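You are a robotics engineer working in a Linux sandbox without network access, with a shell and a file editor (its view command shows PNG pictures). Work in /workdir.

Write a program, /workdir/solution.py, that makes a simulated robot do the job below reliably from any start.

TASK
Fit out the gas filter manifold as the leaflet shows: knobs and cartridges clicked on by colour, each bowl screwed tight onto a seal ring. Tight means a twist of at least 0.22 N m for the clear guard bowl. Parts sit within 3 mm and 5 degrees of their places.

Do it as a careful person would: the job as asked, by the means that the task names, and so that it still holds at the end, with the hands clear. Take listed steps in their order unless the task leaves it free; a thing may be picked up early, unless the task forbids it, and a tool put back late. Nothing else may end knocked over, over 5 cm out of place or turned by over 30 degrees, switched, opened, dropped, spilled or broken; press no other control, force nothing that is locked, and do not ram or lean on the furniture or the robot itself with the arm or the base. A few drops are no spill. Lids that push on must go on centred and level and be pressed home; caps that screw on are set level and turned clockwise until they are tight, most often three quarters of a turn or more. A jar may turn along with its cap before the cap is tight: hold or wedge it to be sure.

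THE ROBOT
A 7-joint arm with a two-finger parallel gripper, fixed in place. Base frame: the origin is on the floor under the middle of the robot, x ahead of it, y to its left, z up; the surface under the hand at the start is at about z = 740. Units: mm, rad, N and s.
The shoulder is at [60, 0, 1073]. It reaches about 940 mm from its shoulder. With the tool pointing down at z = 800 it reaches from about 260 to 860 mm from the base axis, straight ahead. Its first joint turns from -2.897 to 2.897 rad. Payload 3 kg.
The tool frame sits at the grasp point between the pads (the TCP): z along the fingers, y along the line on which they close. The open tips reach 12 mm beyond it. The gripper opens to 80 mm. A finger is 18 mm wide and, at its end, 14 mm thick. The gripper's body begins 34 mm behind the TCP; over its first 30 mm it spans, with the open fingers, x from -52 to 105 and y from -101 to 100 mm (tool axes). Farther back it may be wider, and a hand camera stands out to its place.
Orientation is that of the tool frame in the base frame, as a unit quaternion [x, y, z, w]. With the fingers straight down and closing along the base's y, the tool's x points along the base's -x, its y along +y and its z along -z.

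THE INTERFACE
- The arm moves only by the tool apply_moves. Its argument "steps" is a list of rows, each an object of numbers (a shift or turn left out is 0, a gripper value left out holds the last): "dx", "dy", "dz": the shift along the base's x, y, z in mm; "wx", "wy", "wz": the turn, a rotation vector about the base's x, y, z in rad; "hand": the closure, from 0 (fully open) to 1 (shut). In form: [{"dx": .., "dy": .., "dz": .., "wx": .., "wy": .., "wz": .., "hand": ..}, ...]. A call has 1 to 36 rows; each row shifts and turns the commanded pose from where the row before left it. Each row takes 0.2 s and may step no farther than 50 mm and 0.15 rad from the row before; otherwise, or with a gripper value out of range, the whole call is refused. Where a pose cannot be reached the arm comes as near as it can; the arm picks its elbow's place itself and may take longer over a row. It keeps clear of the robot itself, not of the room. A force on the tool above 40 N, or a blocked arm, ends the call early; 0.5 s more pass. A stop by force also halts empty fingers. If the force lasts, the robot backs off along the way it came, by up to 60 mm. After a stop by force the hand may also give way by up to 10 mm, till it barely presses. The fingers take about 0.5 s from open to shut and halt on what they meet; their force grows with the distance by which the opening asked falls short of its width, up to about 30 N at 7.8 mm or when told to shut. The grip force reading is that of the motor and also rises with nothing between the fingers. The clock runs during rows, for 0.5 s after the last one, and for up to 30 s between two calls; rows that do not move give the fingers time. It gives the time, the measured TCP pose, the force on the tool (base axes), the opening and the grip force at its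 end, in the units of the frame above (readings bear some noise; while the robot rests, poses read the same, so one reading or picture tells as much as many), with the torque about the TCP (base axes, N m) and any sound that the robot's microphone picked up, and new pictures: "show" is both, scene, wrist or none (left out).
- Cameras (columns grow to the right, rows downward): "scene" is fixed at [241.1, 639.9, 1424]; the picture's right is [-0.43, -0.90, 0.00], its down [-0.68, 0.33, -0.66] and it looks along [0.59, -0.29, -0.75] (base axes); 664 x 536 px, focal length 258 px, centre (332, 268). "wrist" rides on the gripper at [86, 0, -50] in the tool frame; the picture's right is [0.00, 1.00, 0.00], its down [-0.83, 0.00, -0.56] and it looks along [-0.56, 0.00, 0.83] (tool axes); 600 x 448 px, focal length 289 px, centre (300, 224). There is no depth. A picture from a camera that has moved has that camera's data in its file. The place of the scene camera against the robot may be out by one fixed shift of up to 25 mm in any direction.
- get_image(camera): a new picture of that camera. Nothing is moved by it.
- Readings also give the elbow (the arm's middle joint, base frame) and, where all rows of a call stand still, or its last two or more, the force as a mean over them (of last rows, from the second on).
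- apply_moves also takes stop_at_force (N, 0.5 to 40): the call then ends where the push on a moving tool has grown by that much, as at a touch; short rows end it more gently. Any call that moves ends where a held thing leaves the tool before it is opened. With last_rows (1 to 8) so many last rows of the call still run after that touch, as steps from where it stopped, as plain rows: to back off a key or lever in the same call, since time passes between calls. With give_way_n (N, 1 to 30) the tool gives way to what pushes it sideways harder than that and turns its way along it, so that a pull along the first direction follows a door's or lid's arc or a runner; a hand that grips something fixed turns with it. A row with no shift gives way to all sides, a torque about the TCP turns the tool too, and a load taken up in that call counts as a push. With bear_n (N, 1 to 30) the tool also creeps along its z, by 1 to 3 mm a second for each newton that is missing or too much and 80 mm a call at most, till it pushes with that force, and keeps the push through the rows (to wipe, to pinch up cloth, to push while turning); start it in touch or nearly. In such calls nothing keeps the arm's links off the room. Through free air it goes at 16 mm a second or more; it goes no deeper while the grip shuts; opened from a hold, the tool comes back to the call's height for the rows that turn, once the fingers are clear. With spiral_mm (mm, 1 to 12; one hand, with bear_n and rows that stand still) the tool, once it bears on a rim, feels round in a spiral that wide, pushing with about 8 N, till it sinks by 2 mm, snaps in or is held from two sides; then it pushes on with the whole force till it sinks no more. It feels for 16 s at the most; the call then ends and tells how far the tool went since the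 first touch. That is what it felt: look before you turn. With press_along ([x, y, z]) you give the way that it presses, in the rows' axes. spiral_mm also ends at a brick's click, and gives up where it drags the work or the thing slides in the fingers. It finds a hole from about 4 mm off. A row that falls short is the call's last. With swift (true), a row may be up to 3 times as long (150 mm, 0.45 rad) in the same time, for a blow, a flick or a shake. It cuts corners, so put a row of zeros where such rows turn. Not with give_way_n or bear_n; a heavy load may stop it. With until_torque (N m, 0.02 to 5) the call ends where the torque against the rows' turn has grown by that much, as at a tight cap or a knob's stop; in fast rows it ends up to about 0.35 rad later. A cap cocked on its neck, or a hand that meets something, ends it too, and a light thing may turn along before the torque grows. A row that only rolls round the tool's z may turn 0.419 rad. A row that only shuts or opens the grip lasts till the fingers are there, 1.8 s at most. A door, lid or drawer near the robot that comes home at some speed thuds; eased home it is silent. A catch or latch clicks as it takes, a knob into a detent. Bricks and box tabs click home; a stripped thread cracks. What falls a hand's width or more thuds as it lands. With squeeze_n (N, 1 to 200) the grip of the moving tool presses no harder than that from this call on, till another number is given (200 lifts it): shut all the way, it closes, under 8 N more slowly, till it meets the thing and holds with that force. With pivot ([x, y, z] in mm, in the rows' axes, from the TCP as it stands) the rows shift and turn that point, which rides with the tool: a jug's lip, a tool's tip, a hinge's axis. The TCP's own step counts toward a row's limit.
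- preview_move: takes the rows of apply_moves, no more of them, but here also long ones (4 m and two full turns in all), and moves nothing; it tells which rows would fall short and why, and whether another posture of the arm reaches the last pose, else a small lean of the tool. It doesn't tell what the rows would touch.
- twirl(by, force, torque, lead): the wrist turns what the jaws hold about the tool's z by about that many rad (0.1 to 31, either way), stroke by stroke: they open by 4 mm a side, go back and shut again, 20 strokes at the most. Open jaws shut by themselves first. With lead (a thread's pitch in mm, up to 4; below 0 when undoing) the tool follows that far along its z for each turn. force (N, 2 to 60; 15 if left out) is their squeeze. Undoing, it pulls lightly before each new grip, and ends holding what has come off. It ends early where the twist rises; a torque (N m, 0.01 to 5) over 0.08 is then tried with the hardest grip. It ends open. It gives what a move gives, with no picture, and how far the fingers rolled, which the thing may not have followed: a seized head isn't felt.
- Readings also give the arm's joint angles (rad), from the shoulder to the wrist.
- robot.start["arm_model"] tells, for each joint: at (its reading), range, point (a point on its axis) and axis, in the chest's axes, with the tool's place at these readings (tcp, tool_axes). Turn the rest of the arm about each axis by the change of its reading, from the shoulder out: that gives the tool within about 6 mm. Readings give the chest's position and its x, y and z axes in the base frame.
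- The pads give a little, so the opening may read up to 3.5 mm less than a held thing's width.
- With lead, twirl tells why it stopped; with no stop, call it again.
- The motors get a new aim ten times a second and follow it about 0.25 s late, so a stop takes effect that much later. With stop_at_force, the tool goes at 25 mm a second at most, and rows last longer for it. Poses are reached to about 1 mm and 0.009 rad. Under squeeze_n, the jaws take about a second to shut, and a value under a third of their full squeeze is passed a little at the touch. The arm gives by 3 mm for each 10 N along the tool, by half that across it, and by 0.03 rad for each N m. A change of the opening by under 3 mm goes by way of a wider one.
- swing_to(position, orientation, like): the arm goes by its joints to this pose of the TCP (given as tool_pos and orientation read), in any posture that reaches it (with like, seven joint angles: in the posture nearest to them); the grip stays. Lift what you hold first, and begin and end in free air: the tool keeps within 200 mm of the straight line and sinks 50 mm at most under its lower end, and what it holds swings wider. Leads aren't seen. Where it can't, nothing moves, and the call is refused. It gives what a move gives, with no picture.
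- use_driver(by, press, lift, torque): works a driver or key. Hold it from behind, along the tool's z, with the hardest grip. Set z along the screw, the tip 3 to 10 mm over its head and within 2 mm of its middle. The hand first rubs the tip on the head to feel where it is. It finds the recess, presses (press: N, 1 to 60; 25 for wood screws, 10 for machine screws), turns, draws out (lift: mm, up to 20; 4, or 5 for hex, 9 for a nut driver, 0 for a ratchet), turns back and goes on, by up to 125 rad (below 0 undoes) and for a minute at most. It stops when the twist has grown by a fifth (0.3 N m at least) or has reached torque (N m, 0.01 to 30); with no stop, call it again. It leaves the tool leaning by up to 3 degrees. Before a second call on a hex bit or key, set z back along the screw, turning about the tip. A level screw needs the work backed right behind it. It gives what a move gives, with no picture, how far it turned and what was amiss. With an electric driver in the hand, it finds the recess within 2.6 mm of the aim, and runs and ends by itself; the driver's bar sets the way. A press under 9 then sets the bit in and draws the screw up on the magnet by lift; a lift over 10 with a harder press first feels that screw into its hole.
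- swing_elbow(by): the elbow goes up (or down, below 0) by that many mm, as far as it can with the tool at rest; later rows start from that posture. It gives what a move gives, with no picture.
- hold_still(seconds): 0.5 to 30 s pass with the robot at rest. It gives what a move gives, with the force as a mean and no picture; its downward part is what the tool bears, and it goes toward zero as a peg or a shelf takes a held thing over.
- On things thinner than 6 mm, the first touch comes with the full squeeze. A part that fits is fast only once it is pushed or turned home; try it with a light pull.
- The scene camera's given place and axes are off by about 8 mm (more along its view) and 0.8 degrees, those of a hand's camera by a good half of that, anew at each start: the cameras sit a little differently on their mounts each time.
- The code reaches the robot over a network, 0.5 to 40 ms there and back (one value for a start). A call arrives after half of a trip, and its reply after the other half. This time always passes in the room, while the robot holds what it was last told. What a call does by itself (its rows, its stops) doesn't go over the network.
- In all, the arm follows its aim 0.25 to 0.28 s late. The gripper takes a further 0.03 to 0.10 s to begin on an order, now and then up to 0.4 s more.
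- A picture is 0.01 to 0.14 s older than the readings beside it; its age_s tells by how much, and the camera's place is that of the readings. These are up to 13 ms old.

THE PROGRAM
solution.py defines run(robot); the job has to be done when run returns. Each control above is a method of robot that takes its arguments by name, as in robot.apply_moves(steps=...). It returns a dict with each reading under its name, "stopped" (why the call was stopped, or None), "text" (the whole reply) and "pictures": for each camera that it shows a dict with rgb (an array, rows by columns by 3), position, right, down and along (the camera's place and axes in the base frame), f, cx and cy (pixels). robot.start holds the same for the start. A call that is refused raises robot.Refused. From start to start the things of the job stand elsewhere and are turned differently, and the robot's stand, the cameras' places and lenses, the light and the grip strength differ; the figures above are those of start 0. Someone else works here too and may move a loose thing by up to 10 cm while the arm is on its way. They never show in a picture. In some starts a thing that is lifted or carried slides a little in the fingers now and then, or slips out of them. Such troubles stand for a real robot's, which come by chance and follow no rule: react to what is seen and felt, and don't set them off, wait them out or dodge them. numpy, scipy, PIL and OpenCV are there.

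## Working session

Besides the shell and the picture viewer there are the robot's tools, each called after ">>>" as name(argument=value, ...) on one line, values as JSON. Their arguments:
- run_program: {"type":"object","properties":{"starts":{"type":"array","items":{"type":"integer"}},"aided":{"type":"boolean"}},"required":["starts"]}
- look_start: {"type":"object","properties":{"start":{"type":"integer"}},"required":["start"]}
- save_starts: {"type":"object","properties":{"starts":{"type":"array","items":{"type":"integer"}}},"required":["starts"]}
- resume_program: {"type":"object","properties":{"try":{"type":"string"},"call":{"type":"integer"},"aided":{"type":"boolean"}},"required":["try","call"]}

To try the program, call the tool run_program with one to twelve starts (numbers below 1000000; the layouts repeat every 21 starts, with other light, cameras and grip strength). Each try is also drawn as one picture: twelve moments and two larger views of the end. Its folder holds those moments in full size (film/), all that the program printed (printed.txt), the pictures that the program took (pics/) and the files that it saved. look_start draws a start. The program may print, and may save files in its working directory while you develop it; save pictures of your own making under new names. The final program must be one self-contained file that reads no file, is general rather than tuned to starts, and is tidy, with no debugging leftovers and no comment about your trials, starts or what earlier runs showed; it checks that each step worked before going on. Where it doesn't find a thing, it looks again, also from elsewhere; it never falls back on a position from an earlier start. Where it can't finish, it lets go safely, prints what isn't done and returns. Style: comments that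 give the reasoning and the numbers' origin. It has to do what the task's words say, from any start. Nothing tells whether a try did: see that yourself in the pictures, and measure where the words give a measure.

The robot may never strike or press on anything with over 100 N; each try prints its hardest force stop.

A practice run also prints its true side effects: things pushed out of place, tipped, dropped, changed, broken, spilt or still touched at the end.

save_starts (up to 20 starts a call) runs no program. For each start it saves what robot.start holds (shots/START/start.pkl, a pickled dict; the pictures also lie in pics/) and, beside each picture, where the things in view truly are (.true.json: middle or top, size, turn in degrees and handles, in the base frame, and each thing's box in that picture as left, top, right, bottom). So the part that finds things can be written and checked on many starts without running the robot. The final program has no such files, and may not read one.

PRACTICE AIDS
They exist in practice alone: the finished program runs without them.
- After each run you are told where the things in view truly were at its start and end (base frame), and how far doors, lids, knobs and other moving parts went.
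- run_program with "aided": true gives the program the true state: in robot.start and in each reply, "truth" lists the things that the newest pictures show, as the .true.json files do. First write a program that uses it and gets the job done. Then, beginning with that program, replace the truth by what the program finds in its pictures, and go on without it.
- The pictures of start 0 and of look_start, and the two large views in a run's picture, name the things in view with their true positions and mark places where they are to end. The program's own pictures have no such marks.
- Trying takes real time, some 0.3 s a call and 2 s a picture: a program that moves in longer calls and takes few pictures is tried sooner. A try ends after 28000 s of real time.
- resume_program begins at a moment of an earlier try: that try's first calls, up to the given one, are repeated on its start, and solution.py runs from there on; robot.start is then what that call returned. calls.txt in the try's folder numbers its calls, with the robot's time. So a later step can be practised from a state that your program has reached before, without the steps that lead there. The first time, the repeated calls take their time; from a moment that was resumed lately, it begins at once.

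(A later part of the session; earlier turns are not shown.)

```bash
cd /workdir && ls && cat build.sh && wc -l src/*.py dev_spy.py && cat src/1_base.py src/2_arm.py
```

```text
__pycache__
_all.py
_replay.py
base0.py
base1.py
both.sh
build.sh
cal.pkl
cal0.py
cal1.pkl
col.py
data.py
dev_spy.py
dev_survey.py
lay.py
lib.py
m2.py
mk_scenes.py
mont.py
ov0.py
ov1.py
ov2.py
ov3.py
pics
replay.py
runs
sheet.py
shots
show_truth.py
solution.py
src
start0
sub.py
t1.py
t_cal.py
t_ground.py
t_map.py
t_parts.py
t_plan.py
t_show.py
v
#!/bin/bash
cd /workdir; cat src/[0-9]*.py "$@" > solution.py; python3 -m py_compile solution.py
   66 src/1_base.py
  180 src/2_arm.py
  141 src/3_view.py
  205 src/4_shapes.py
  141 src/5_find.py
  137 src/6_scene.py
  183 src/7_hand.py
  351 src/8_job.py
   72 dev_spy.py
 1476 total
import itertools

import cv2
import numpy as np
from scipy import ndimage
from scipy.linalg import block_diag
from scipy.spatial.transform import Rotation

UP = np.array([0.0, 0.0, 1.0])
DOWN = np.diag([-1.0, 1.0, -1.0])  # fingers down, hand camera on the robot's side
TABLE = 740.0                      # the table top, as the task gives it


class Trouble(Exception):
    """A step did not work; the caller looks again or gives the step up."""


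def norm(v):
    return np.linalg.norm(v, axis=-1)


def unit(v):
    v = np.asarray(v, float)
    return v / np.maximum(norm(v), 1e-9)[..., None]


def turn(rotvec):
    return Rotation.from_rotvec(rotvec).as_matrix()


def rotvec(matrix):
    return Rotation.from_matrix(matrix).as_rotvec()


def yawed(angle):
    return turn(np.multiply.outer(angle, UP))


def angle_between(a, b):
    return np.arctan2(norm(np.cross(a, b)), np.sum(a * b, -1))


def swing(a, b):
    """Rotation vector of the shortest turn from direction a to direction b."""
    return unit(np.cross(a, b)) * angle_between(a, b)[..., None]


def frame_along(axes):
    """Frames with these z axes and a level y axis."""
    y = yawed(np.arctan2(axes[..., 1], axes[..., 0]))[..., 1]
    return np.stack([np.cross(y, axes), y, axes], -1)


def ramp(x, low, high):
    return np.clip((x - low) / (high - low), 0, 1)


def grid(*axes):
    return np.stack(np.meshgrid(*axes, indexing="ij"), -1).reshape(-1, len(axes))


def span(low, high, step):
    """Even steps from low to high, both included, none longer than step."""
    return np.linspace(low, high, int(np.ceil((high - low) / step)) + 1)


# ---------------------------------------------------------------------------
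# The arm
# ---------------------------------------------------------------------------

class Kinematics:
    """The arm's own model, for judging many tool poses without moving."""

    def __init__(self, start):
        model = start["arm_model"]
        origin, axes = np.array(start["chest position"]), np.array(start["chest axes"])
        self.zero = np.array(model["at"])
        self.low, self.high = np.array(model["range"]).T
        self.points = origin + np.array(model["point"]) @ axes
        self.axes = unit(np.array(model["axis"]) @ axes)
        self.tcp = origin + np.array(model["tcp"]) @ axes
        self.tool = (np.array(model["tool_axes"]) @ axes).T
        self.shoulder = self.points[0]

    def forward(self, q):
        """Joint points, joint axes, TCP and tool axes for rows of joint angles."""
        R, t = np.tile(np.eye(3), (len(q), 1, 1)), np.zeros((len(q), 3))
        points, axes = [], []
        for point, axis, angle in zip(self.points, self.axes, (q - self.zero).T):
            points.append(R @ point + t)
            axes.append(R @ axis)
            R = R @ turn(np.outer(angle, axis))
            t = points[-1] - R @ point
        return np.stack(points, 1), np.stack(axes, 1), R @ self.tcp + t, R @ self.tool

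    def polar(self, p, R):
        """A pose as (bearing, radius, height, lean x, lean y, roll) about the shoulder.

        Paths that are straight in these keep the arm's shape and never wind the last
        joint past its ends; the roll is unwrapped about the middle of that joint's range.
        """
        offset = p - self.shoulder
        bearing = np.arctan2(offset[..., 1], offset[..., 0])
        local = yawed(-bearing) @ R
        lean = swing(-UP, local[..., 2])
        level = turn(-lean) @ local
        middle = -(self.low[6] + self.high[6]) / 2
        roll = np.arctan2(-level[..., 0, 1], level[..., 1, 1])
        roll = (roll - middle + np.pi) % (2 * np.pi) - np.pi + middle
        return np.stack([bearing, norm(offset[..., :2]), p[..., 2], lean[..., 0], lean[..., 1], roll], -1)

    def pose(self, polar):
        bearing, radius, height, lean_x, lean_y, roll = np.moveaxis(polar, -1, 0)
        p = np.stack([self.shoulder[0] + radius * np.cos(bearing),
                      self.shoulder[1] + radius * np.sin(bearing), height], -1)
        lean = turn(np.stack([lean_x, lean_y, 0 * roll], -1))
        return p, yawed(bearing) @ lean @ yawed(roll) @ DOWN

    def solve(self, p, R):
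        """Elbow-up joint angles for rows of poses, and the strain of each (inf: out of reach)."""
        polar = self.polar(p, R)
        q = np.tile([0, 0.4, 0, 2.0, 0, 0.8, 0], (len(p), 1))
        q[:, 0], q[:, 6] = polar[:, 0], -polar[:, 5]
        for _ in range(30):
            points, axes, tcp, tool = self.forward(q)
            # 300 mm weigh as much as one radian, about the length of a link.
            miss = np.c_[(p - tcp) / 300, rotvec(R @ tool.transpose(0, 2, 1))]
            J = np.concatenate([np.cross(axes, tcp[:, None] - points) / 300, axes], 2)
            inverse = J @ np.linalg.inv(J.transpose(0, 2, 1) @ J + 1e-3 * np.eye(6))
            relax = -q * [0, 0, 0.3, 0, 0.1, 0, 0]  # spare freedom keeps the arm in one plane
            rest = miss - np.einsum("nji,nj->ni", J, relax)
            step = relax + np.einsum("nji,ni->nj", inverse, rest)
            q = q + step / np.maximum(1, np.abs(step).max(1) / 0.35)[:, None]
            q[:, 3] = np.maximum(q[:, 3], 0.6)  # the elbow is straight at 0.47
            q = np.clip(q, self.low + 0.12, self.high - 0.12)
        room = np.minimum(q - self.low, self.high - q).min(1)
        # With joint 6 near zero the hand lines up with the forearm, and joint 5 may flip.
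        strain = (ramp(q[:, 5], 0.4, -0.1) + ramp(q[:, 3], 1.0, 0.6)
                  + ramp(np.abs(q[:, 4]), 0.9, 1.7) + ramp(room, 0.45, 0.12))
        reached = (norm(miss) < 0.006) & (q[:, 5] > -0.15) & (np.abs(q[:, 4]) < 1.8)
        return q, np.where(reached, strain, np.inf)


class Arm:
    """Sends moves, and keeps track of the commanded and the measured pose."""

    def __init__(self, robot):
        self.robot = robot
        self.model = Kinematics(robot.start)
        self.note(robot.start)
        self.take_aim()

    def note(self, reply):
        self.reply = reply
        self.p = np.array(reply["tool_pos"], float)
        self.R = Rotation.from_quat(reply["orientation"]).as_matrix()
        self.width = reply["gripper_width"]
        self.force = np.array(reply.get("mean force", reply["contact_force"]), float)
        self.heard = str(reply.get("heard", ""))
        return reply

    def take_aim(self):
        """After a stop the robot commands the pose that it measures."""
        self.aim_p, self.aim_R = self.p.copy(), self.R.copy()

    def rows(self, poses):
        p, R, rows = self.aim_p, self.aim_R, []
        for next_p, next_R in poses:
            values = np.r_[next_p - p, rotvec(next_R @ R.T)]
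            rows.append(dict(zip(("dx", "dy", "dz", "wx", "wy", "wz"), map(float, values))))
            p, R = next_p, next_R
        return rows

    def follow(self, poses, **options):
        """Runs through the poses, a row each. Returns why it stopped early, or None."""
        heard = ""
        for first in range(0, len(poses), 36):
            piece = poses[first:first + 36]
            self.note(self.robot.apply_moves(steps=self.rows(piece), **options))
            self.heard = heard = heard + self.heard
            if self.reply["stopped"]:
                self.take_aim()
                return self.reply["stopped"]
            self.aim_p, self.aim_R = piece[-1]
        return None

    def line(self, p, R=None, step=30.0, rest=0, **options):
        """Straight to a pose in rows of at most step mm, then so many rows at rest."""
        R = self.aim_R if R is None else R
        shift, twist = p - self.aim_p, rotvec(R @ self.aim_R.T)
        count = int(max(1, np.ceil(norm(shift) / step), np.ceil(norm(twist) / min(0.12, step / 100))))
        poses = [(self.aim_p + shift * s, turn(twist * s) @ self.aim_R) for s in np.arange(1, count + 1) / count]
        return self.follow(poses + poses[-1:] * rest, **options)

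    def shift(self, by, **options):
        return self.line(self.aim_p + by, **options)

    def settle(self, target, within, point=np.zeros(3)):
        """Joint friction leaves the tool up to 3 mm off: aims beside a target till a point of the tool is on it.

        The 0.01 rad that it leaves in the axes stay; turning by so little only shakes the joints.
        """
        for _ in range(6):
            miss = target - self.p - self.R @ point
            if norm(miss * [1, 1, 0.4]) < within:
                break
            if self.shift(0.8 * miss, step=3, rest=1):
                raise Trouble("the hand met something")

    def jaws(self, opening, **options):
        closure = float(np.clip(1 - opening / 80, 0, 1))
        self.note(self.robot.apply_moves(steps=[{"hand": closure}], **options))
        if self.reply["stopped"]:
            self.take_aim()

    def sweep(self, path):
        """Straight up to a path in polar form and along it. Returns False, unmoved, if it is out of reach."""
        p, R = self.model.pose(path)
        cost = np.maximum(norm(np.diff(p, axis=0)) / 40, norm(rotvec(R[1:] @ R[:-1].transpose(0, 2, 1))) / 0.13)
        done = np.r_[0, np.cumsum(cost + 1e-6)]
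        rows = np.stack([np.interp(span(0, done[-1], 1), done, column) for column in path.T], 1)
        poses = list(zip(*self.model.pose(rows)))
        stride = int(np.ceil(len(poses) / 35))
        if "would fall short" in self.robot.preview_move(steps=self.rows(poses[:-1:stride] + poses[-1:])):
            return False
        stopped = (norm(poses[0][0] - self.aim_p) > 2 and self.line(*poses[0])) or self.follow(poses[1:])
        if stopped:
            raise Trouble(f"the arm was stopped on its way ({stopped})")
        # The robot's own choice of elbow drifts sideways over many moves, till poses fall out of reach.
        if abs(self.reply["joint angles"][2] - self.model.solve(self.p[None], self.R[None])[0][0, 2]) > 0.4:
            self.shift(40 * UP)
            self.swing_to(self.aim_p, self.aim_R)
            self.line(*poses[-1])
        return True

    def swing_to(self, p, R):
        """By the joints into the elbow-up posture; only for free air."""
        q, _ = self.model.solve(p[None], R[None])
        try:
            self.note(self.robot.swing_to(position=p.tolist(), like=q[0].tolist(),
                                          orientation=Rotation.from_matrix(R).as_quat().tolist()))
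        except self.robot.Refused as refusal:
            raise Trouble(f"the arm cannot get there ({refusal})")
        self.take_aim()
```

```bash
cd /workdir && cat src/8_job.py
```

```text
# ---------------------------------------------------------------------------
# The job
# ---------------------------------------------------------------------------

# Headings (from the shoulder's line of sight), slants and distances of the camera.
CALIBRATION = ((0, 0.55, 330), (1.2, 0.55, 290), (1.2, 0.2, 290), (-1.2, 0.2, 290), (-1.2, 0.55, 290))
WIDE = ((-1.1, 0.55, 370), (0, 0.7, 380), (0, 0.25, 370), (1.1, 0.55, 370))
CLOSE = ((-1.3, 0.6, 230), (0, 0.75, 230), (0, 0.2, 230), (1.3, 0.6, 230))
TIGHT = 0.3  # N m: the task's 0.22 with room for the error of the reading


class Job:
    def __init__(self, robot):
        self.robot, self.arm = robot, Arm(robot)
        self.random = np.random.default_rng(0)
        self.mount = np.zeros(6)
        self.scene = None
        self.part = self.grip = None  # the part in the hand, and its pose in the tool frame
        picture = robot.start["pictures"]["wrist"]
        self.eye = (picture["position"] - self.arm.p) @ self.arm.R
        self.sight = np.array(picture["along"]) @ self.arm.R

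    # Moving and looking

    def planner(self, part):
        return Planner(self.scene, self.arm.model, part)

    def travel(self, p, R):
        """To a pose, or to as near above it as leaves room all round."""
        arm, skin = self.arm, hand_skin(self.arm.width)
        if self.part:
            skin = np.r_[skin, self.grip.p + drum_skin(0, self.part.shape.length, self.part.shape.radius, 8) @ self.grip.R.T]
        if not any(map(arm.sweep, self.planner(self.part).ways((arm.aim_p, arm.aim_R), (p, R), skin))):
            raise Trouble("the arm finds no way there")

    def lower(self, by, step=5.0):
        """Straight down among things; a touch sends the hand back up."""
        if self.arm.shift(-by * UP, step=step, stop_at_force=5):
            self.scene.failures.append((self.arm.p, self.arm.R))
            self.arm.shift(20 * UP)
            raise Trouble("the hand touched something on its way down")

    def look(self):
        arm = self.arm
        arm.shift(np.zeros(3), show="wrist")  # a row at rest, since a picture is older than the readings
        if self.part:
            self.part.p, self.part.R = arm.p + arm.R @ self.grip.p, arm.R @ self.grip.R
        return View(arm.reply["pictures"]["wrist"], arm, self.mount)

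    def look_round(self, target, vantages):
        """Pictures of a point from several sides; flatter ones where the arm does not reach over it."""
        model, views = self.arm.model, []
        bearing = model.polar(target, DOWN)[0]
        for heading, slant, distance in vantages:
            tips = np.arctan2(-self.sight[0], self.sight[2]) - slant - span(0, 0.9, 0.1)
            R = yawed(bearing + heading) @ turn(np.outer(tips, [0, 1, 0])) @ DOWN
            p = target - R @ (self.eye + distance * self.sight)
            for easy in np.flatnonzero(model.solve(p, R)[1] < 1)[:1]:
                try:
                    self.travel(p[easy], R[easy])
                    views.append(self.look())
                except Trouble as trouble:
                    print(f"One view is left out: {trouble}.")
        return views

    # Finding

    def find_manifold(self):
        """Pans over the table till the manifold shows; seen from five sides it also calibrates the camera."""
        arm = self.arm
        for bearing in (None, 0.5, 1.0, -0.5, 0, -1.0, 1.5, -1.5):
            if bearing is not None:  # at a height that clears the leaflet
                path = np.linspace(arm.model.polar(arm.aim_p, arm.aim_R), [bearing, 480, 0, 0, 0, 0], 40)
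                path[:, 2] = TABLE + 320
                arm.sweep(path)
            value, found = search_manifold(self.look(), self.random)
            if value < 0.45:  # other things reach 0.3
                continue
            found.p[2] = TABLE
            self.scene = self.scene or Scene(found, self.random)
            self.scene.manifold = found
            self.scene.move_fitted()
            views = self.look_round(found.at(0, 0, DECK), CALIBRATION)
            if len(views) > 2 and fit(found, views, leeway([20, 20, 0], [0, 0, 0.05]), self.scene.parts,
                                      reaches=(12, 9, 6, 4, 3, 2, 2, 2), mount=self.mount).min() > 0.45:
                self.scene.move_fitted()
                return views
        raise Trouble("the manifold is not to be found")

    def survey(self):
        """Maps the table: the parts lie about the boards on either side of the manifold."""
        views = self.find_manifold()
        for side in (-1, 1):
            views += self.look_round(self.scene.manifold.at(20, 330 * side, 60), WIDE[::-side])
        self.scene.map_table(views)
        for shape, count in self.missing():
            self.scene.find_parts(shape, count, views)

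    def missing(self):
        """Shapes of which parts are not accounted for, and how many; the plainest to see first."""
        needed = [(make(colour), 1) for make in (cartridge, knob) for colour in STATIONS] + [(ring(), 3), (bowl(), 3)]
        known = [(part.shape.kind, part.shape.colour) for part in self.scene.parts]
        counts = [(shape, count - known.count((shape.kind, shape.colour))) for shape, count in needed]
        return [(shape, count) for shape, count in counts if count > 0]

    def hunt(self, near):
        """Looks for the missing parts about a point, closely at first, and then all over the table."""
        scene = self.scene
        places = sorted((scene.manifold.at(x, y, 30) for x in (-150, 80) for y in (-450, -150, 150, 450)),
                        key=lambda place: norm(place - near))
        near = np.r_[near[:2], TABLE + 30]
        for place, vantages in [(near, CLOSE), (near, WIDE[::-1]), *((place, WIDE) for place in places)]:
            if not self.missing():
                return
            views, known = self.look_round(place, vantages), len(scene.parts)
            for shape, count in self.missing() if len(views) > 1 else ():
                scene.find_parts(shape, count, views)
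            for part in scene.parts[known:]:
                part.views = views if vantages is CLOSE and norm(part.middle - near) < 130 else []

    def find_again(self, part):
        """Forgets where a part was thought to be, and looks for it from there."""
        self.scene.parts.remove(part)
        self.hunt(part.middle)

    def measure_manifold(self, view):
        """It stands loose, so it is measured anew before each part goes on."""
        scene = self.scene
        share = fit(scene.manifold, [view], leeway([3, 3, 0], [0, 0, 0.02]), scene.parts, reaches=(8, 5, 3, 2, 2))[0]
        scene.move_fitted()
        if share < 0.35:
            self.find_manifold()
            raise Trouble("the manifold was not where it had been")

    def measure_grip(self, view):
        """A part may have slid in the fingers."""

    # Picking up

    def next_move(self, kind):
        """The part to take next, with its grip: one in the way, else one that is due; else a neighbour of these."""
        scene, shoulder = self.scene, self.arm.model.shoulder
        due = sorted((part for part in scene.loose() if part.shape.kind == kind),
                     key=lambda part: (not part.standing, norm(part.p - shoulder)))
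        for wanted in ([part for part in scene.loose() if scene.in_the_way(part)], due):
            gaps = {other: min(norm(other.middle - part.middle) for part in wanted)
                    for other in scene.loose() if wanted and other not in wanted}
            neighbours = sorted((other for other in gaps if gaps[other] < 170), key=lambda other: gaps[other] - other.middle[2])
            for part in wanted + neighbours:
                if not part.standing and not part.views:  # which way up it lies shows only from near by
                    self.find_again(part)
                    return None
                choice = self.planner(part).choose_grip(self.seat_for(part, kind))
                if choice:
                    return part, *choice
        raise Trouble(f"no {kind} can be gripped")

    def seat_for(self, part, kind):
        """The part as it would sit on the manifold; None if its turn has not come or something lies there."""
        scene = self.scene
        for colour, place in scene.free_seats(kind).items():
            if part.shape.kind == kind and part.shape.colour in (colour, None):
                seat = Thing(part.shape, scene.manifold.at(*place), scene.manifold.R)
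                seat.seat = place
                column = seat.p + np.outer(span(0, 100, 5), UP)
                if not any(other.covers(column, part.shape.radius + 3).any() for other in scene.loose() if other is not part):
                    return seat
        return None

    def approach(self, part, grip, R):
        """Brings the open fingers round a part, making sure on the way that it is still there."""
        arm, scene = self.arm, self.scene
        self.travel(part.p - R @ grip.p + HOVER * UP, R)
        arm.jaws(opening_for(part.shape))
        views = list(part.views)
        for height in (HOVER, 45):  # at 45 the tips are still above the part
            gap = arm.p[2] - (part.p - R @ grip.p)[2] - height
            if gap > 20:
                self.lower(gap)
            views.append(self.look())
            scene.refine(part, views)
            if scene.likeness(part, views[-1:]) < 0.4:
                self.find_again(part)
                raise Trouble(f"the {part} was not where it had been")
            R = turn(swing(R @ grip.axis, part.axis)) @ R
            p = part.p - R @ grip.p
            if norm(rotvec(R @ arm.aim_R.T)) > 0.01:
                arm.line(arm.aim_p, R)
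            arm.settle(np.r_[p[:2], arm.p[2]], 2.0 if height == HOVER else 0.8)
        if not arm.shift((p[2] - arm.p[2]) * UP, step=4, stop_at_force=4):
            arm.settle(p, 0.8)
        elif arm.p[2] > p[2] + 3:
            scene.failures.append((p, R))
            arm.shift(20 * UP)
            self.find_again(part)
            raise Trouble(f"the fingers met something at the {part}")

    def pick(self, part, grip, R):
        arm = self.arm
        self.approach(part, grip, R)
        # The pads will bring the part into the plane between them.
        axis = unit(part.axis @ arm.R * [1, 0, 1])
        self.part = part
        self.grip = Thing(part.shape, (part.p - arm.p) @ arm.R * [1, 0, 1], np.c_[np.cross([0, 1, 0], axis), [0, 1, 0], axis])
        arm.jaws(0, squeeze_n=200)
        self.check_grip()
        self.measure_grip(self.look())
        if arm.shift(15 * UP, step=3, stop_at_force=12):
            self.check_grip()
            self.let_go()
            self.find_again(part)
            raise Trouble(f"the {part} is caught")

    def check_grip(self):
        """The opening reads up to 3.5 mm less than the width held, and a bowl is 5 thinner than its collar."""
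        if self.part and not -10 < self.arm.width - 2 * self.part.shape.radius < 2.5:
            part = self.part
            self.let_go()
            self.find_again(part)
            raise Trouble(f"the {part} is not in the fingers")

    def let_go(self):
        arm, part = self.arm, self.part
        part.p, part.R, part.views = arm.p + arm.R @ self.grip.p, arm.R @ self.grip.R, []
        arm.jaws(opening_for(part.shape))
        self.part = self.grip = None

    # Putting down

    def tool_for(self, goal, R):
        """The tool's pose, with its axes nearest to R, that brings the held part to a goal."""
        R = turn(swing(R @ self.grip.axis, goal.axis)) @ R
        return goal.p - R @ self.grip.p, R

    def put(self, kind):
        arm, part = self.arm, self.part
        name, goal, R = self.planner(part).choose_goal(self.grip, self.seat_for(part, kind) if part.standing else None)
        entry = SEATS[kind][2] if name == "seat" else 0
        p, R = self.tool_for(goal, R)
        self.travel(p + (entry + 35) * UP, R)
        for last in (False, True):
            view = self.look()
            self.measure_grip(view)
            if name == "seat":
                self.measure_manifold(view)
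                goal.p = self.scene.manifold.at(*goal.seat)
            p, R = self.tool_for(goal, R)
            if norm(rotvec(R @ arm.aim_R.T)) > 0.01:
                arm.line(arm.aim_p, R)
            if not last:
                arm.settle(np.r_[goal.p[:2], part.p[2]], 1.0, self.grip.p)
                self.lower(part.p[2] - goal.p[2] - entry - 10)
        if name == "seat":
            arm.settle(goal.p + (entry + 4) * UP, 0.35, self.grip.p)
            self.seat_part(goal, entry)
        else:
            self.set_down(name)

    def set_down(self, name):
        arm, part = self.arm, self.part
        arm.shift(-16 * UP, step=1, stop_at_force=2.5)
        self.check_grip()
        self.let_go()
        part.standing = name == "stand"
        if part.standing:
            part.p, part.R = np.r_[part.middle[:2], TABLE], np.eye(3)
        arm.shift(45 * UP, step=8)

    def above(self, seat):
        """How far the held part still is from its seat."""
        return (self.arm.p + self.arm.R @ self.grip.p - seat.p)[2]

    def seat_part(self, seat, entry):
        arm, part = self.arm, self.part
        kind = part.shape.kind
        arm.shift(-(entry + 9) * UP, step=1, stop_at_force=4)
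        heard = arm.heard
        self.check_grip()
        if self.above(seat) > {"bowl": 7.3}.get(kind, entry - 4):
            arm.shift(15 * UP, step=3)
            raise Trouble(f"the {part} did not go onto its seat")
        if kind in ("knob", "cartridge") and "snap" not in heard:
            arm.shift(-(self.above(seat) + 9) * UP, step=0.7, stop_at_force=15)
            if "snap" not in arm.heard:
                arm.shift(20 * UP, step=3)
                raise Trouble(f"the {part} did not click")
        self.let_go()
        if kind == "bowl":
            self.screw(part, seat)
        part.seat = seat.seat
        self.scene.move_fitted()
        arm.shift(50 * UP, step=8)
        self.check_seat(part)

    def check_seat(self, part):
        view = self.look()
        self.measure_manifold(view)

    def screw(self, part, seat):
        """Turns a bowl that rests on its thread. The hand takes it anew, square on the thread's axis."""
        arm = self.arm
        grip = Thing(part.shape, 110 * UP, DOWN)
        part.p, part.R = seat.p + 6 * UP, seat.R
        if angle_between(arm.R[:, 2], -UP) > 0.05:
            R = self.planner(part).reach([grip], part.p[None], part.R[None], 0)[1][0, 0]
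            arm.shift(45 * UP, step=8)
            self.travel(part.at(0, 0, 155), R)
            self.measure_manifold(self.look())
            part.p = self.scene.manifold.at(*seat.seat) + 6 * UP
            arm.settle(np.r_[part.p[:2], arm.p[2]], 0.8)
            self.lower(arm.p[2] - part.at(0, 0, 110)[2])
        arm.settle(part.at(0, 0, 110), 0.4)
        for _ in range(4):
            arm.note(self.robot.twirl(by=12, force=25, torque=TIGHT, lead=2))
            arm.take_aim()
            if arm.reply["stopped"]:
                break

    # The whole

    def fit_all(self, kind):
        for _ in range(14):
            if not self.scene.free_seats(kind):
                return
            try:
                self.check_grip()
                if not self.part:
                    if not any(part.shape.kind == kind for part in self.scene.loose()):
                        self.hunt(self.scene.manifold.p)
                    move = self.next_move(kind)
                    if not move:
                        continue
                    self.pick(*move)
                self.put(kind)
            except Trouble as trouble:
                print(f"Trying again: {trouble}.")
        raise Trouble(f"not every {kind} is fitted")

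    def run(self):
        self.arm.line(np.r_[self.arm.p[:2], max(self.arm.p[2], TABLE + 300)])
        self.survey()
        for kind in SEATS:
            self.fit_all(kind)
        self.arm.shift(60 * UP)


def run(robot):
    try:
        Job(robot).run()
    except Trouble as trouble:
        print(f"Not done: {trouble}.")
```

```bash
cd /workdir && cat src/7_hand.py dev_spy.py
```

```text
# ---------------------------------------------------------------------------
# Choosing grips and places that keep the hand clear
# ---------------------------------------------------------------------------

GAP = 6.5     # between an open finger and the part: twice what eye and arm may be out together
HOVER = 110   # from this far above its goal the camera has the goal in the middle of the picture
SPINS = yawed(np.arange(24) * np.pi / 12)

# Where the pads take a part, the best first: heights along its axis, and how far beyond
# the TCP that point lies. The tips end 12.3 beyond it, so 11 picks a ring off the table.
HOLDS = {"knob": ((8.5, 12), (6.5, 9)), "ring": ((2,), (8.3, 9.5, 11.2)),
         "cartridge": ((82, 47, 20), (3, 7)), "bowl": ((108, 60, 30), (2, 6))}


def box_skin(low, high, step):
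    points = grid(*(span(a, b, step) for a, b in zip(low, high)))
    return points[((points == low) | (points == high)).any(1)]


# Palm, its back, a plug, the camera with its bracket and the last link, as the
# scene camera shows them. Each is taken 4 mm larger, since it swings wider than the tips.
BODY = np.concatenate([box_skin(np.subtract(low, 4), np.add(high, 4), 11) for low, high in (
    ((-24, -102, -50), (24, 102, -34)), ((-32, -104, -100), (32, 104, -50)), ((-53, -22, -70), (-20, 22, -43)),
    ((70, -20, -90), (97, 20, -45)), ((25, -20, -90), (114, 20, -55)), ((-50, -95, -170), (50, 50, -100)))])
WRIST = 50 * unit(box_skin((-1, -1, -1), (1, 1, 1), 0.7))


def hand_skin(opening):
    return np.concatenate([BODY, *(box_skin(low, high, 4) for low, high in finger_boxes(opening))])


def opening_for(shape):
    return 2 * (shape.radius + GAP)


def grips_for(shape):
    """The ways to hold a part, as its poses in the tool frame, with a cost for each.

    The pads close square to the axis; the fingers may lie at any slant to it.
    """
    grips, costs = [], []
    heights, depths = HOLDS[shape.kind]
    for slant, height, depth in grid(np.arange(-11, 13) * np.pi / 12, heights, depths):
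        R = turn([0, slant, 0]) @ DOWN
        grip = Thing(shape, depth * UP - height * R[:, 2], R)
        if not grip.covers(BODY, 0).any() and (shape.kind != "ring" or abs(slant) < 0.3):
            lever = abs(height - shape.length / 2) * abs(np.sin(slant))  # lets the weight twist it in the pads
            grips.append(grip)
            costs.append(lever / 80 + 0.1 * (depth - depths[0]) + 0.1 * (height != heights[0]))
    return grips, np.array(costs)


class Planner:
    """Judges hand poses against a height map of everything but the part being handled.

    The hand always comes and goes straight up, so a pose that is clear has a clear way too.
    """

    def __init__(self, scene, model, part=None):
        self.scene, self.model, self.plan, self.part = scene, model, scene.plan, part
        self.heights = np.maximum(scene.relief([scene.manifold, *scene.boards, *scene.others(part)]), scene.heaps)
        # Sideways room: 2 mm is needed, 6 and 14 are welcome, and 30 is kept while travelling.
        self.widened = {room: cv2.dilate(self.heights, self.plan.disc(room)) for room in (2, 6, 14, 30)}

    def depths(self, skin, p, R, room):
        """How deep each point of a skin lies in the widened map, for rows of poses."""
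        points = p[:, None] + skin @ R.transpose(0, 2, 1)
        return self.widened[room][self.plan.cells(points)] - points[..., 2]

    def wrist_depth(self, q):
        joints = self.model.forward(q)[0]
        balls = np.stack([(joints[:, 3] + 2 * joints[:, 5]) / 3, joints[:, 5], joints[:, 6]], 1)
        points = (balls[:, :, None] + WRIST).reshape(len(q), -1, 3)
        return (self.widened[30][self.plan.cells(points)] - points[..., 2]).max(1) + 25

    def ways(self, start, goal, skin):
        """Yields paths in polar form, straight and then with the arm drawn in, that rise 25 mm clear of all."""
        ends = self.model.polar(*start), self.model.polar(*goal)
        drawn_in = [[end[0], 500, max(end[2], TABLE + 200), 0, 0, end[5]] for end in ends]
        for corners in (ends, (ends[0], *drawn_in, ends[1])):
            path = np.concatenate([np.linspace(a, b, 60) for a, b in zip(corners, corners[1:])])
            p, R = self.model.pose(path)
            depth = np.maximum(self.depths(skin, p, R, 30).max(1) + 25, self.wrist_depth(self.model.solve(p, R)[0]))
            z = ndimage.maximum_filter1d(p[:, 2] + np.maximum(depth, 0), 7, mode="nearest")
            path[:, 2] = np.minimum(np.maximum.accumulate(z), np.maximum.accumulate(z[::-1])[::-1])  # one hump
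            yield path

    def judge(self, p, R, drop):
        """Cost of rows of hand poses. drop: how far above its pose the fingers may be stopped."""
        skin = hand_skin(opening_for(self.part.shape))
        sunk = self.depths(skin, p, R, 2).max(1)
        cost, free = np.full(len(p), np.inf), sunk < drop
        if free.any():
            p, R = p[free], R[free]
            q, strain = self.model.solve(p, R)
            crowded = sum(np.sqrt(np.sum(self.depths(skin, p, R, room) > 3, 1)) for room in (6, 14))
            cost[free] = (strain + self.model.solve(p + HOVER * UP, R)[1] + np.where(self.wrist_depth(q) > 0, np.inf, 0)
                          + crowded / 10 + 0.1 * np.maximum(sunk[free] + 2, 0)
                          + 2 * (1 + R[:, 2, 2]) + 3 * np.abs(R[:, 2, 1]) + 0.1 * np.abs(q[:, 6]))
            for failed_p, failed_R in self.scene.failures:
                cost[free] += 2 * ((norm(p - failed_p) < 15) & (norm(rotvec(R @ failed_R.T)) < 0.4))
        return cost

    def reach(self, grips, p, R, drop):
        """For each grip (rows) and each pose of the part (columns): the least cost, and the tool's axes for it."""
        grip_p, grip_R = np.array([grip.p for grip in grips]), np.array([grip.R.T for grip in grips])
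        tool_R = (R[:, None] @ SPINS) @ grip_R[:, None, None]
        tool_p = p[:, None] - np.einsum("gksij,gj->gksi", tool_R, grip_p)
        # Beyond 0.9 rad of lean the palm comes lower than the tips; the pads close about level.
        tried = np.argwhere((tool_R[..., 2, 2] < -np.cos(0.9)) & (np.abs(tool_R[..., 2, 1]) < 0.27))
        cost = np.full(tool_p.shape[:3], np.inf)
        for first in range(0, len(tried), 400):
            some = tuple(tried[first:first + 400].T)
            cost[some] = self.judge(tool_p[some], tool_R[some], drop)
        best = cost.argmin(2)[..., None, None, None]
        return cost.min(2), np.take_along_axis(tool_R, best, 2)[:, :, 0]

    def spots(self):
        """Up to three roomy places on the bare table, half way out, where the arm is nimblest."""
        room = distance_to((self.heights > TABLE) | ~self.scene.bare, self.plan)
        points = self.plan.points(np.indices(room.shape).transpose(1, 2, 0))
        radius = norm(points - self.model.shoulder[:2])
        merit = np.minimum(room, 110) - 0.25 * np.abs(radius - 500) - 0.12 * norm(points - self.scene.manifold.p[:2])
        merit[(room < self.part.shape.length / 2 + 25) | (radius > 700)] = -np.inf
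        spots = []
        while len(spots) < 3 and np.isfinite(merit.max()):
            spots.append(np.r_[points[np.unravel_index(merit.argmax(), merit.shape)], TABLE])
            merit[norm(points - spots[-1][:2]) < 70] = -np.inf
        return np.reshape(spots, (-1, 3))

    def rests(self, spots, tilt):
        """Poses of the part on the spots, tipped by that angle toward each of twelve sides."""
        shape = self.part.shape
        axes = np.tile(SPINS[::2 if tilt else 24] @ [np.sin(tilt), 0, np.cos(tilt)], (len(spots), 1))
        p = np.repeat(spots, 12 if tilt else 1, 0) - shape.length / 2 * axes
        p[:, 2] += TABLE - lowest(shape, p, axes)
        return p, frame_along(axes)

    def stands(self, grips, spots):
        """Poses, costs and tool axes for standing the part up. A knob is so squat that it may be let go tipped."""
        tilts = (0, 0.3, 0.55) if self.part.shape.kind == "knob" else (0,)
        p, R = map(np.concatenate, zip(*(self.rests(spots, tilt) for tilt in tilts)))
        cost, tool = self.reach(grips, p, R, 5)
        return p, R, cost + 4 * angle_between(R[:, :, 2], UP), tool

    def goals(self, grips, seat):
        """Yields where the part can go, the best first: a name, its poses, and costs and tool axes by grip."""
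        if seat:
            cost, tool = self.reach(grips, seat.p[None], seat.R[None], 3)
            slant = np.array([[angle_between(grip.axis, -UP)] for grip in grips])
            yield "seat", seat.p[None], seat.R[None], cost + 4 * slant, tool
        spots = self.spots()
        yield "stand", *self.stands(grips, spots)
        if self.part.shape.kind != "ring":  # last, it is laid so that the next grip can stand it up
            poses = self.rests(spots, np.pi / 2)
            cost, tool = self.reach(grips, *poses, 3)
            next_grips = [grip for grip in grips_for(self.part.shape)[0] if angle_between(grip.axis, -UP) < 1.4]
            last = self.stands(next_grips, spots[:1])[2].min(1, initial=np.inf, keepdims=True)
            yield "lay", *poses, cost + (self.reach(next_grips, *poses, -0.8)[0] + last).min(0), tool

    def choose_grip(self, seat):
        """The grip and the tool's axes that bring the part furthest toward its seat, or None."""
        part = self.part
        grips, costs = grips_for(part.shape)
        cost, tool = self.reach(grips, part.p[None], frame_along(part.axis)[None], -0.8)
        costs, possible = costs + cost[:, 0], np.flatnonzero(np.isfinite(cost[:, 0]))
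        if len(possible):
            for *_, onward, _ in self.goals([grips[k] for k in possible], seat if part.standing else None):
                total = costs[possible] + onward.min(1, initial=np.inf)
                if np.isfinite(total.min()):
                    best = possible[total.argmin()]
                    return grips[best], tool[best, 0]
        return None

    def choose_goal(self, grip, seat):
        """For the grip as it is: the goal's name, the part's pose there and the tool's axes."""
        for name, p, R, cost, tool in self.goals([grip], seat):
            if np.isfinite(cost).any():
                best = cost[0].argmin()
                return name, Thing(grip.shape, p[best], R[best]), tool[0, best]
        raise Trouble(f"there is no place to put the {self.part}")




# ---- development logging ----
import pickle, traceback, time
LOG=[]; NOTES=[]; STATE={'truth':None,'t':0,'n':0}
def strip(r):
    r=dict(r); r['pictures']={k:{a:b for a,b in v.items() if a!='rgb'} for k,v in r.get('pictures',{}).items()}; return r
def say(*a):
    line=f"[{STATE['n']:4d} {STATE['t']:6.0f}] "+' '.join(str(np.round(x,1).tolist()) if isinstance(x,np.ndarray) else f'{x:.2f}' if isinstance(x,float) else str(x) for x in a)
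    NOTES.append(line)
    if STATE.get('echo'): _print(line)
_print=print
def print(*a):
    say('PRINT',*a)
    if not STATE.get('echo') and str(a[0]).startswith('Not'): _print(*a)
class Spy:
    def __init__(s,robot): s.r=robot; s.start=robot.start; s.Refused=robot.Refused; LOG.append(('start',{},strip(robot.start)))
    def __getattr__(s,name):
        def call(**k):
            try: r=getattr(s.r,name)(**k)
            except s.r.Refused as e:
                LOG.append((name,k,str(e))); say('REFUSED',name,str(e)[:200]); raise
            LOG.append((name,k,strip(r))); STATE['n']=len(LOG)-1; STATE['t']=r.get('t',STATE['t'])
            if r.get('pictures') and 'truth' in r: STATE['truth']=r['truth']
            if r.get('heard'): say('heard',r['heard'])
            if r.get('stopped') and name!='preview_move': say('stop',name,r['stopped'][:70],np.array(r['contact_force']),'z',float(r['tool_pos'][2]))
            if name=='twirl': say('twirl',r.get('fingers rolled'),r.get('strokes'),np.array(r['tool_pos']),r['ft_torque'])
            if name=='swing_to': say('swing')
            if 'would fall short' in r: say('short',str(r['would fall short'])[:150])
            return r
        return call
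def truth_of(q):
    c=[t for t in STATE['truth'] or [] if t['name'].endswith(q.shape.kind) and (q.shape.colour is None or t['name'].startswith(q.shape.colour))]
    if not c: return ['(no truth)'] if STATE['truth'] else []
    mid=q.middle if q.shape.kind!='manifold' else q.at(0,0,24)
    t=min(c,key=lambda t:norm(mid-t['centre']))
    return ['err',mid-t['centre'],'tilt',round(float(np.degrees(np.arccos(min(1,q.axis[2])))),1),'/',t['tilt']]
def wrap(cls,name,before=None,after=None):
    f=getattr(cls,name)
    def g(s,*a,**k):
        if before: before(s,*a,**k)
        r=f(s,*a,**k)
        if after: after(s,r,*a,**k)
        return r
    setattr(cls,name,g)
def pol(j,p,R):
    o=j.arm.model.polar(p,R); return f"R{o[1]:.0f} out{-o[4]:.1f} sd{o[3]:.1f} roll{o[5]:.1f}"
def mf(j,p): return np.round((p-j.scene.manifold.p)@j.scene.manifold.R)
wrap(Job,'survey',after=lambda j,r:say('SURVEY',len(j.scene.parts),'mount',j.mount[:3],j.mount[3:]*1000,[f'{q}:{np.degrees(np.arccos(q.axis[2])):.0f}' for q in j.scene.parts if not q.standing]))
wrap(Job,'pick',before=lambda j,q,g,R:say('PICK',q,mf(j,q.middle),'slant',round(np.degrees(np.arctan2(-g.axis[0],-g.axis[2]))),g.p,pol(j,q.p-R@g.p,R)),
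     after=lambda j,r,q,g,R:say(' gripped w',float(j.arm.width),'grip',j.grip.p))
wrap(Job,'hunt',before=lambda j,p:say('HUNT',mf(j,p),[str(Thing(s,0,0)) for s,c in j.missing()]),after=lambda j,r,p:say(' found',j.scene.parts[-1],mf(j,j.scene.parts[-1].middle),j.scene.parts[-1].standing,*truth_of(j.scene.parts[-1]),'missing',len(j.missing())))
wrap(Scene,'likeness',after=lambda s,r,q,v:say('  like',q,float(r),*truth_of(q)))
wrap(Planner,'choose_goal',after=lambda s,r,g,seat:say('GOAL',r[0],np.round((r[1].middle-s.scene.manifold.p)@s.scene.manifold.R),round(float(np.degrees(np.arccos(r[1].axis[2]))))))
wrap(Job,'measure_grip',after=lambda j,r,v:say('  held',j.part,'w',float(j.arm.width),j.grip.p,*truth_of(j.part)))
wrap(Job,'measure_manifold',before=lambda j,v:STATE.update(m=j.scene.manifold.p.copy()),after=lambda j,r,v:say('  manifold moved',j.scene.manifold.p-STATE['m'],'share',float(STATE['share'][0]),*truth_of(j.scene.manifold)[:2]))
wrap(Job,'seat_part',before=lambda j,s,e:say('  insert miss',j.arm.p+j.arm.R@j.grip.p-s.p-(e+4)*UP),after=lambda j,r,s,e:say('SEATED',Thing(s.shape,0,0),*truth_of(s)))
wrap(Job,'above',after=lambda j,r,s:say('  above',float(r)))
_fit=fit
def fit(*a,**k):
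    STATE['share']=r=_fit(*a,**k)
    if k.get('mount') is not None: say('calibration shares',np.round(r*100))
    return r
_run=run
def run(robot):
    t0=time.time()
    try: _run(Spy(robot))
    except Exception:
        say(traceback.format_exc()); _print(traceback.format_exc()[-600:])
    say('END real',time.time()-t0)
    if not STATE.get('echo'):
        pickle.dump(LOG,open('log.pkl','wb')); open('notes.txt','w').write('\n'.join(NOTES)+'\n')
```

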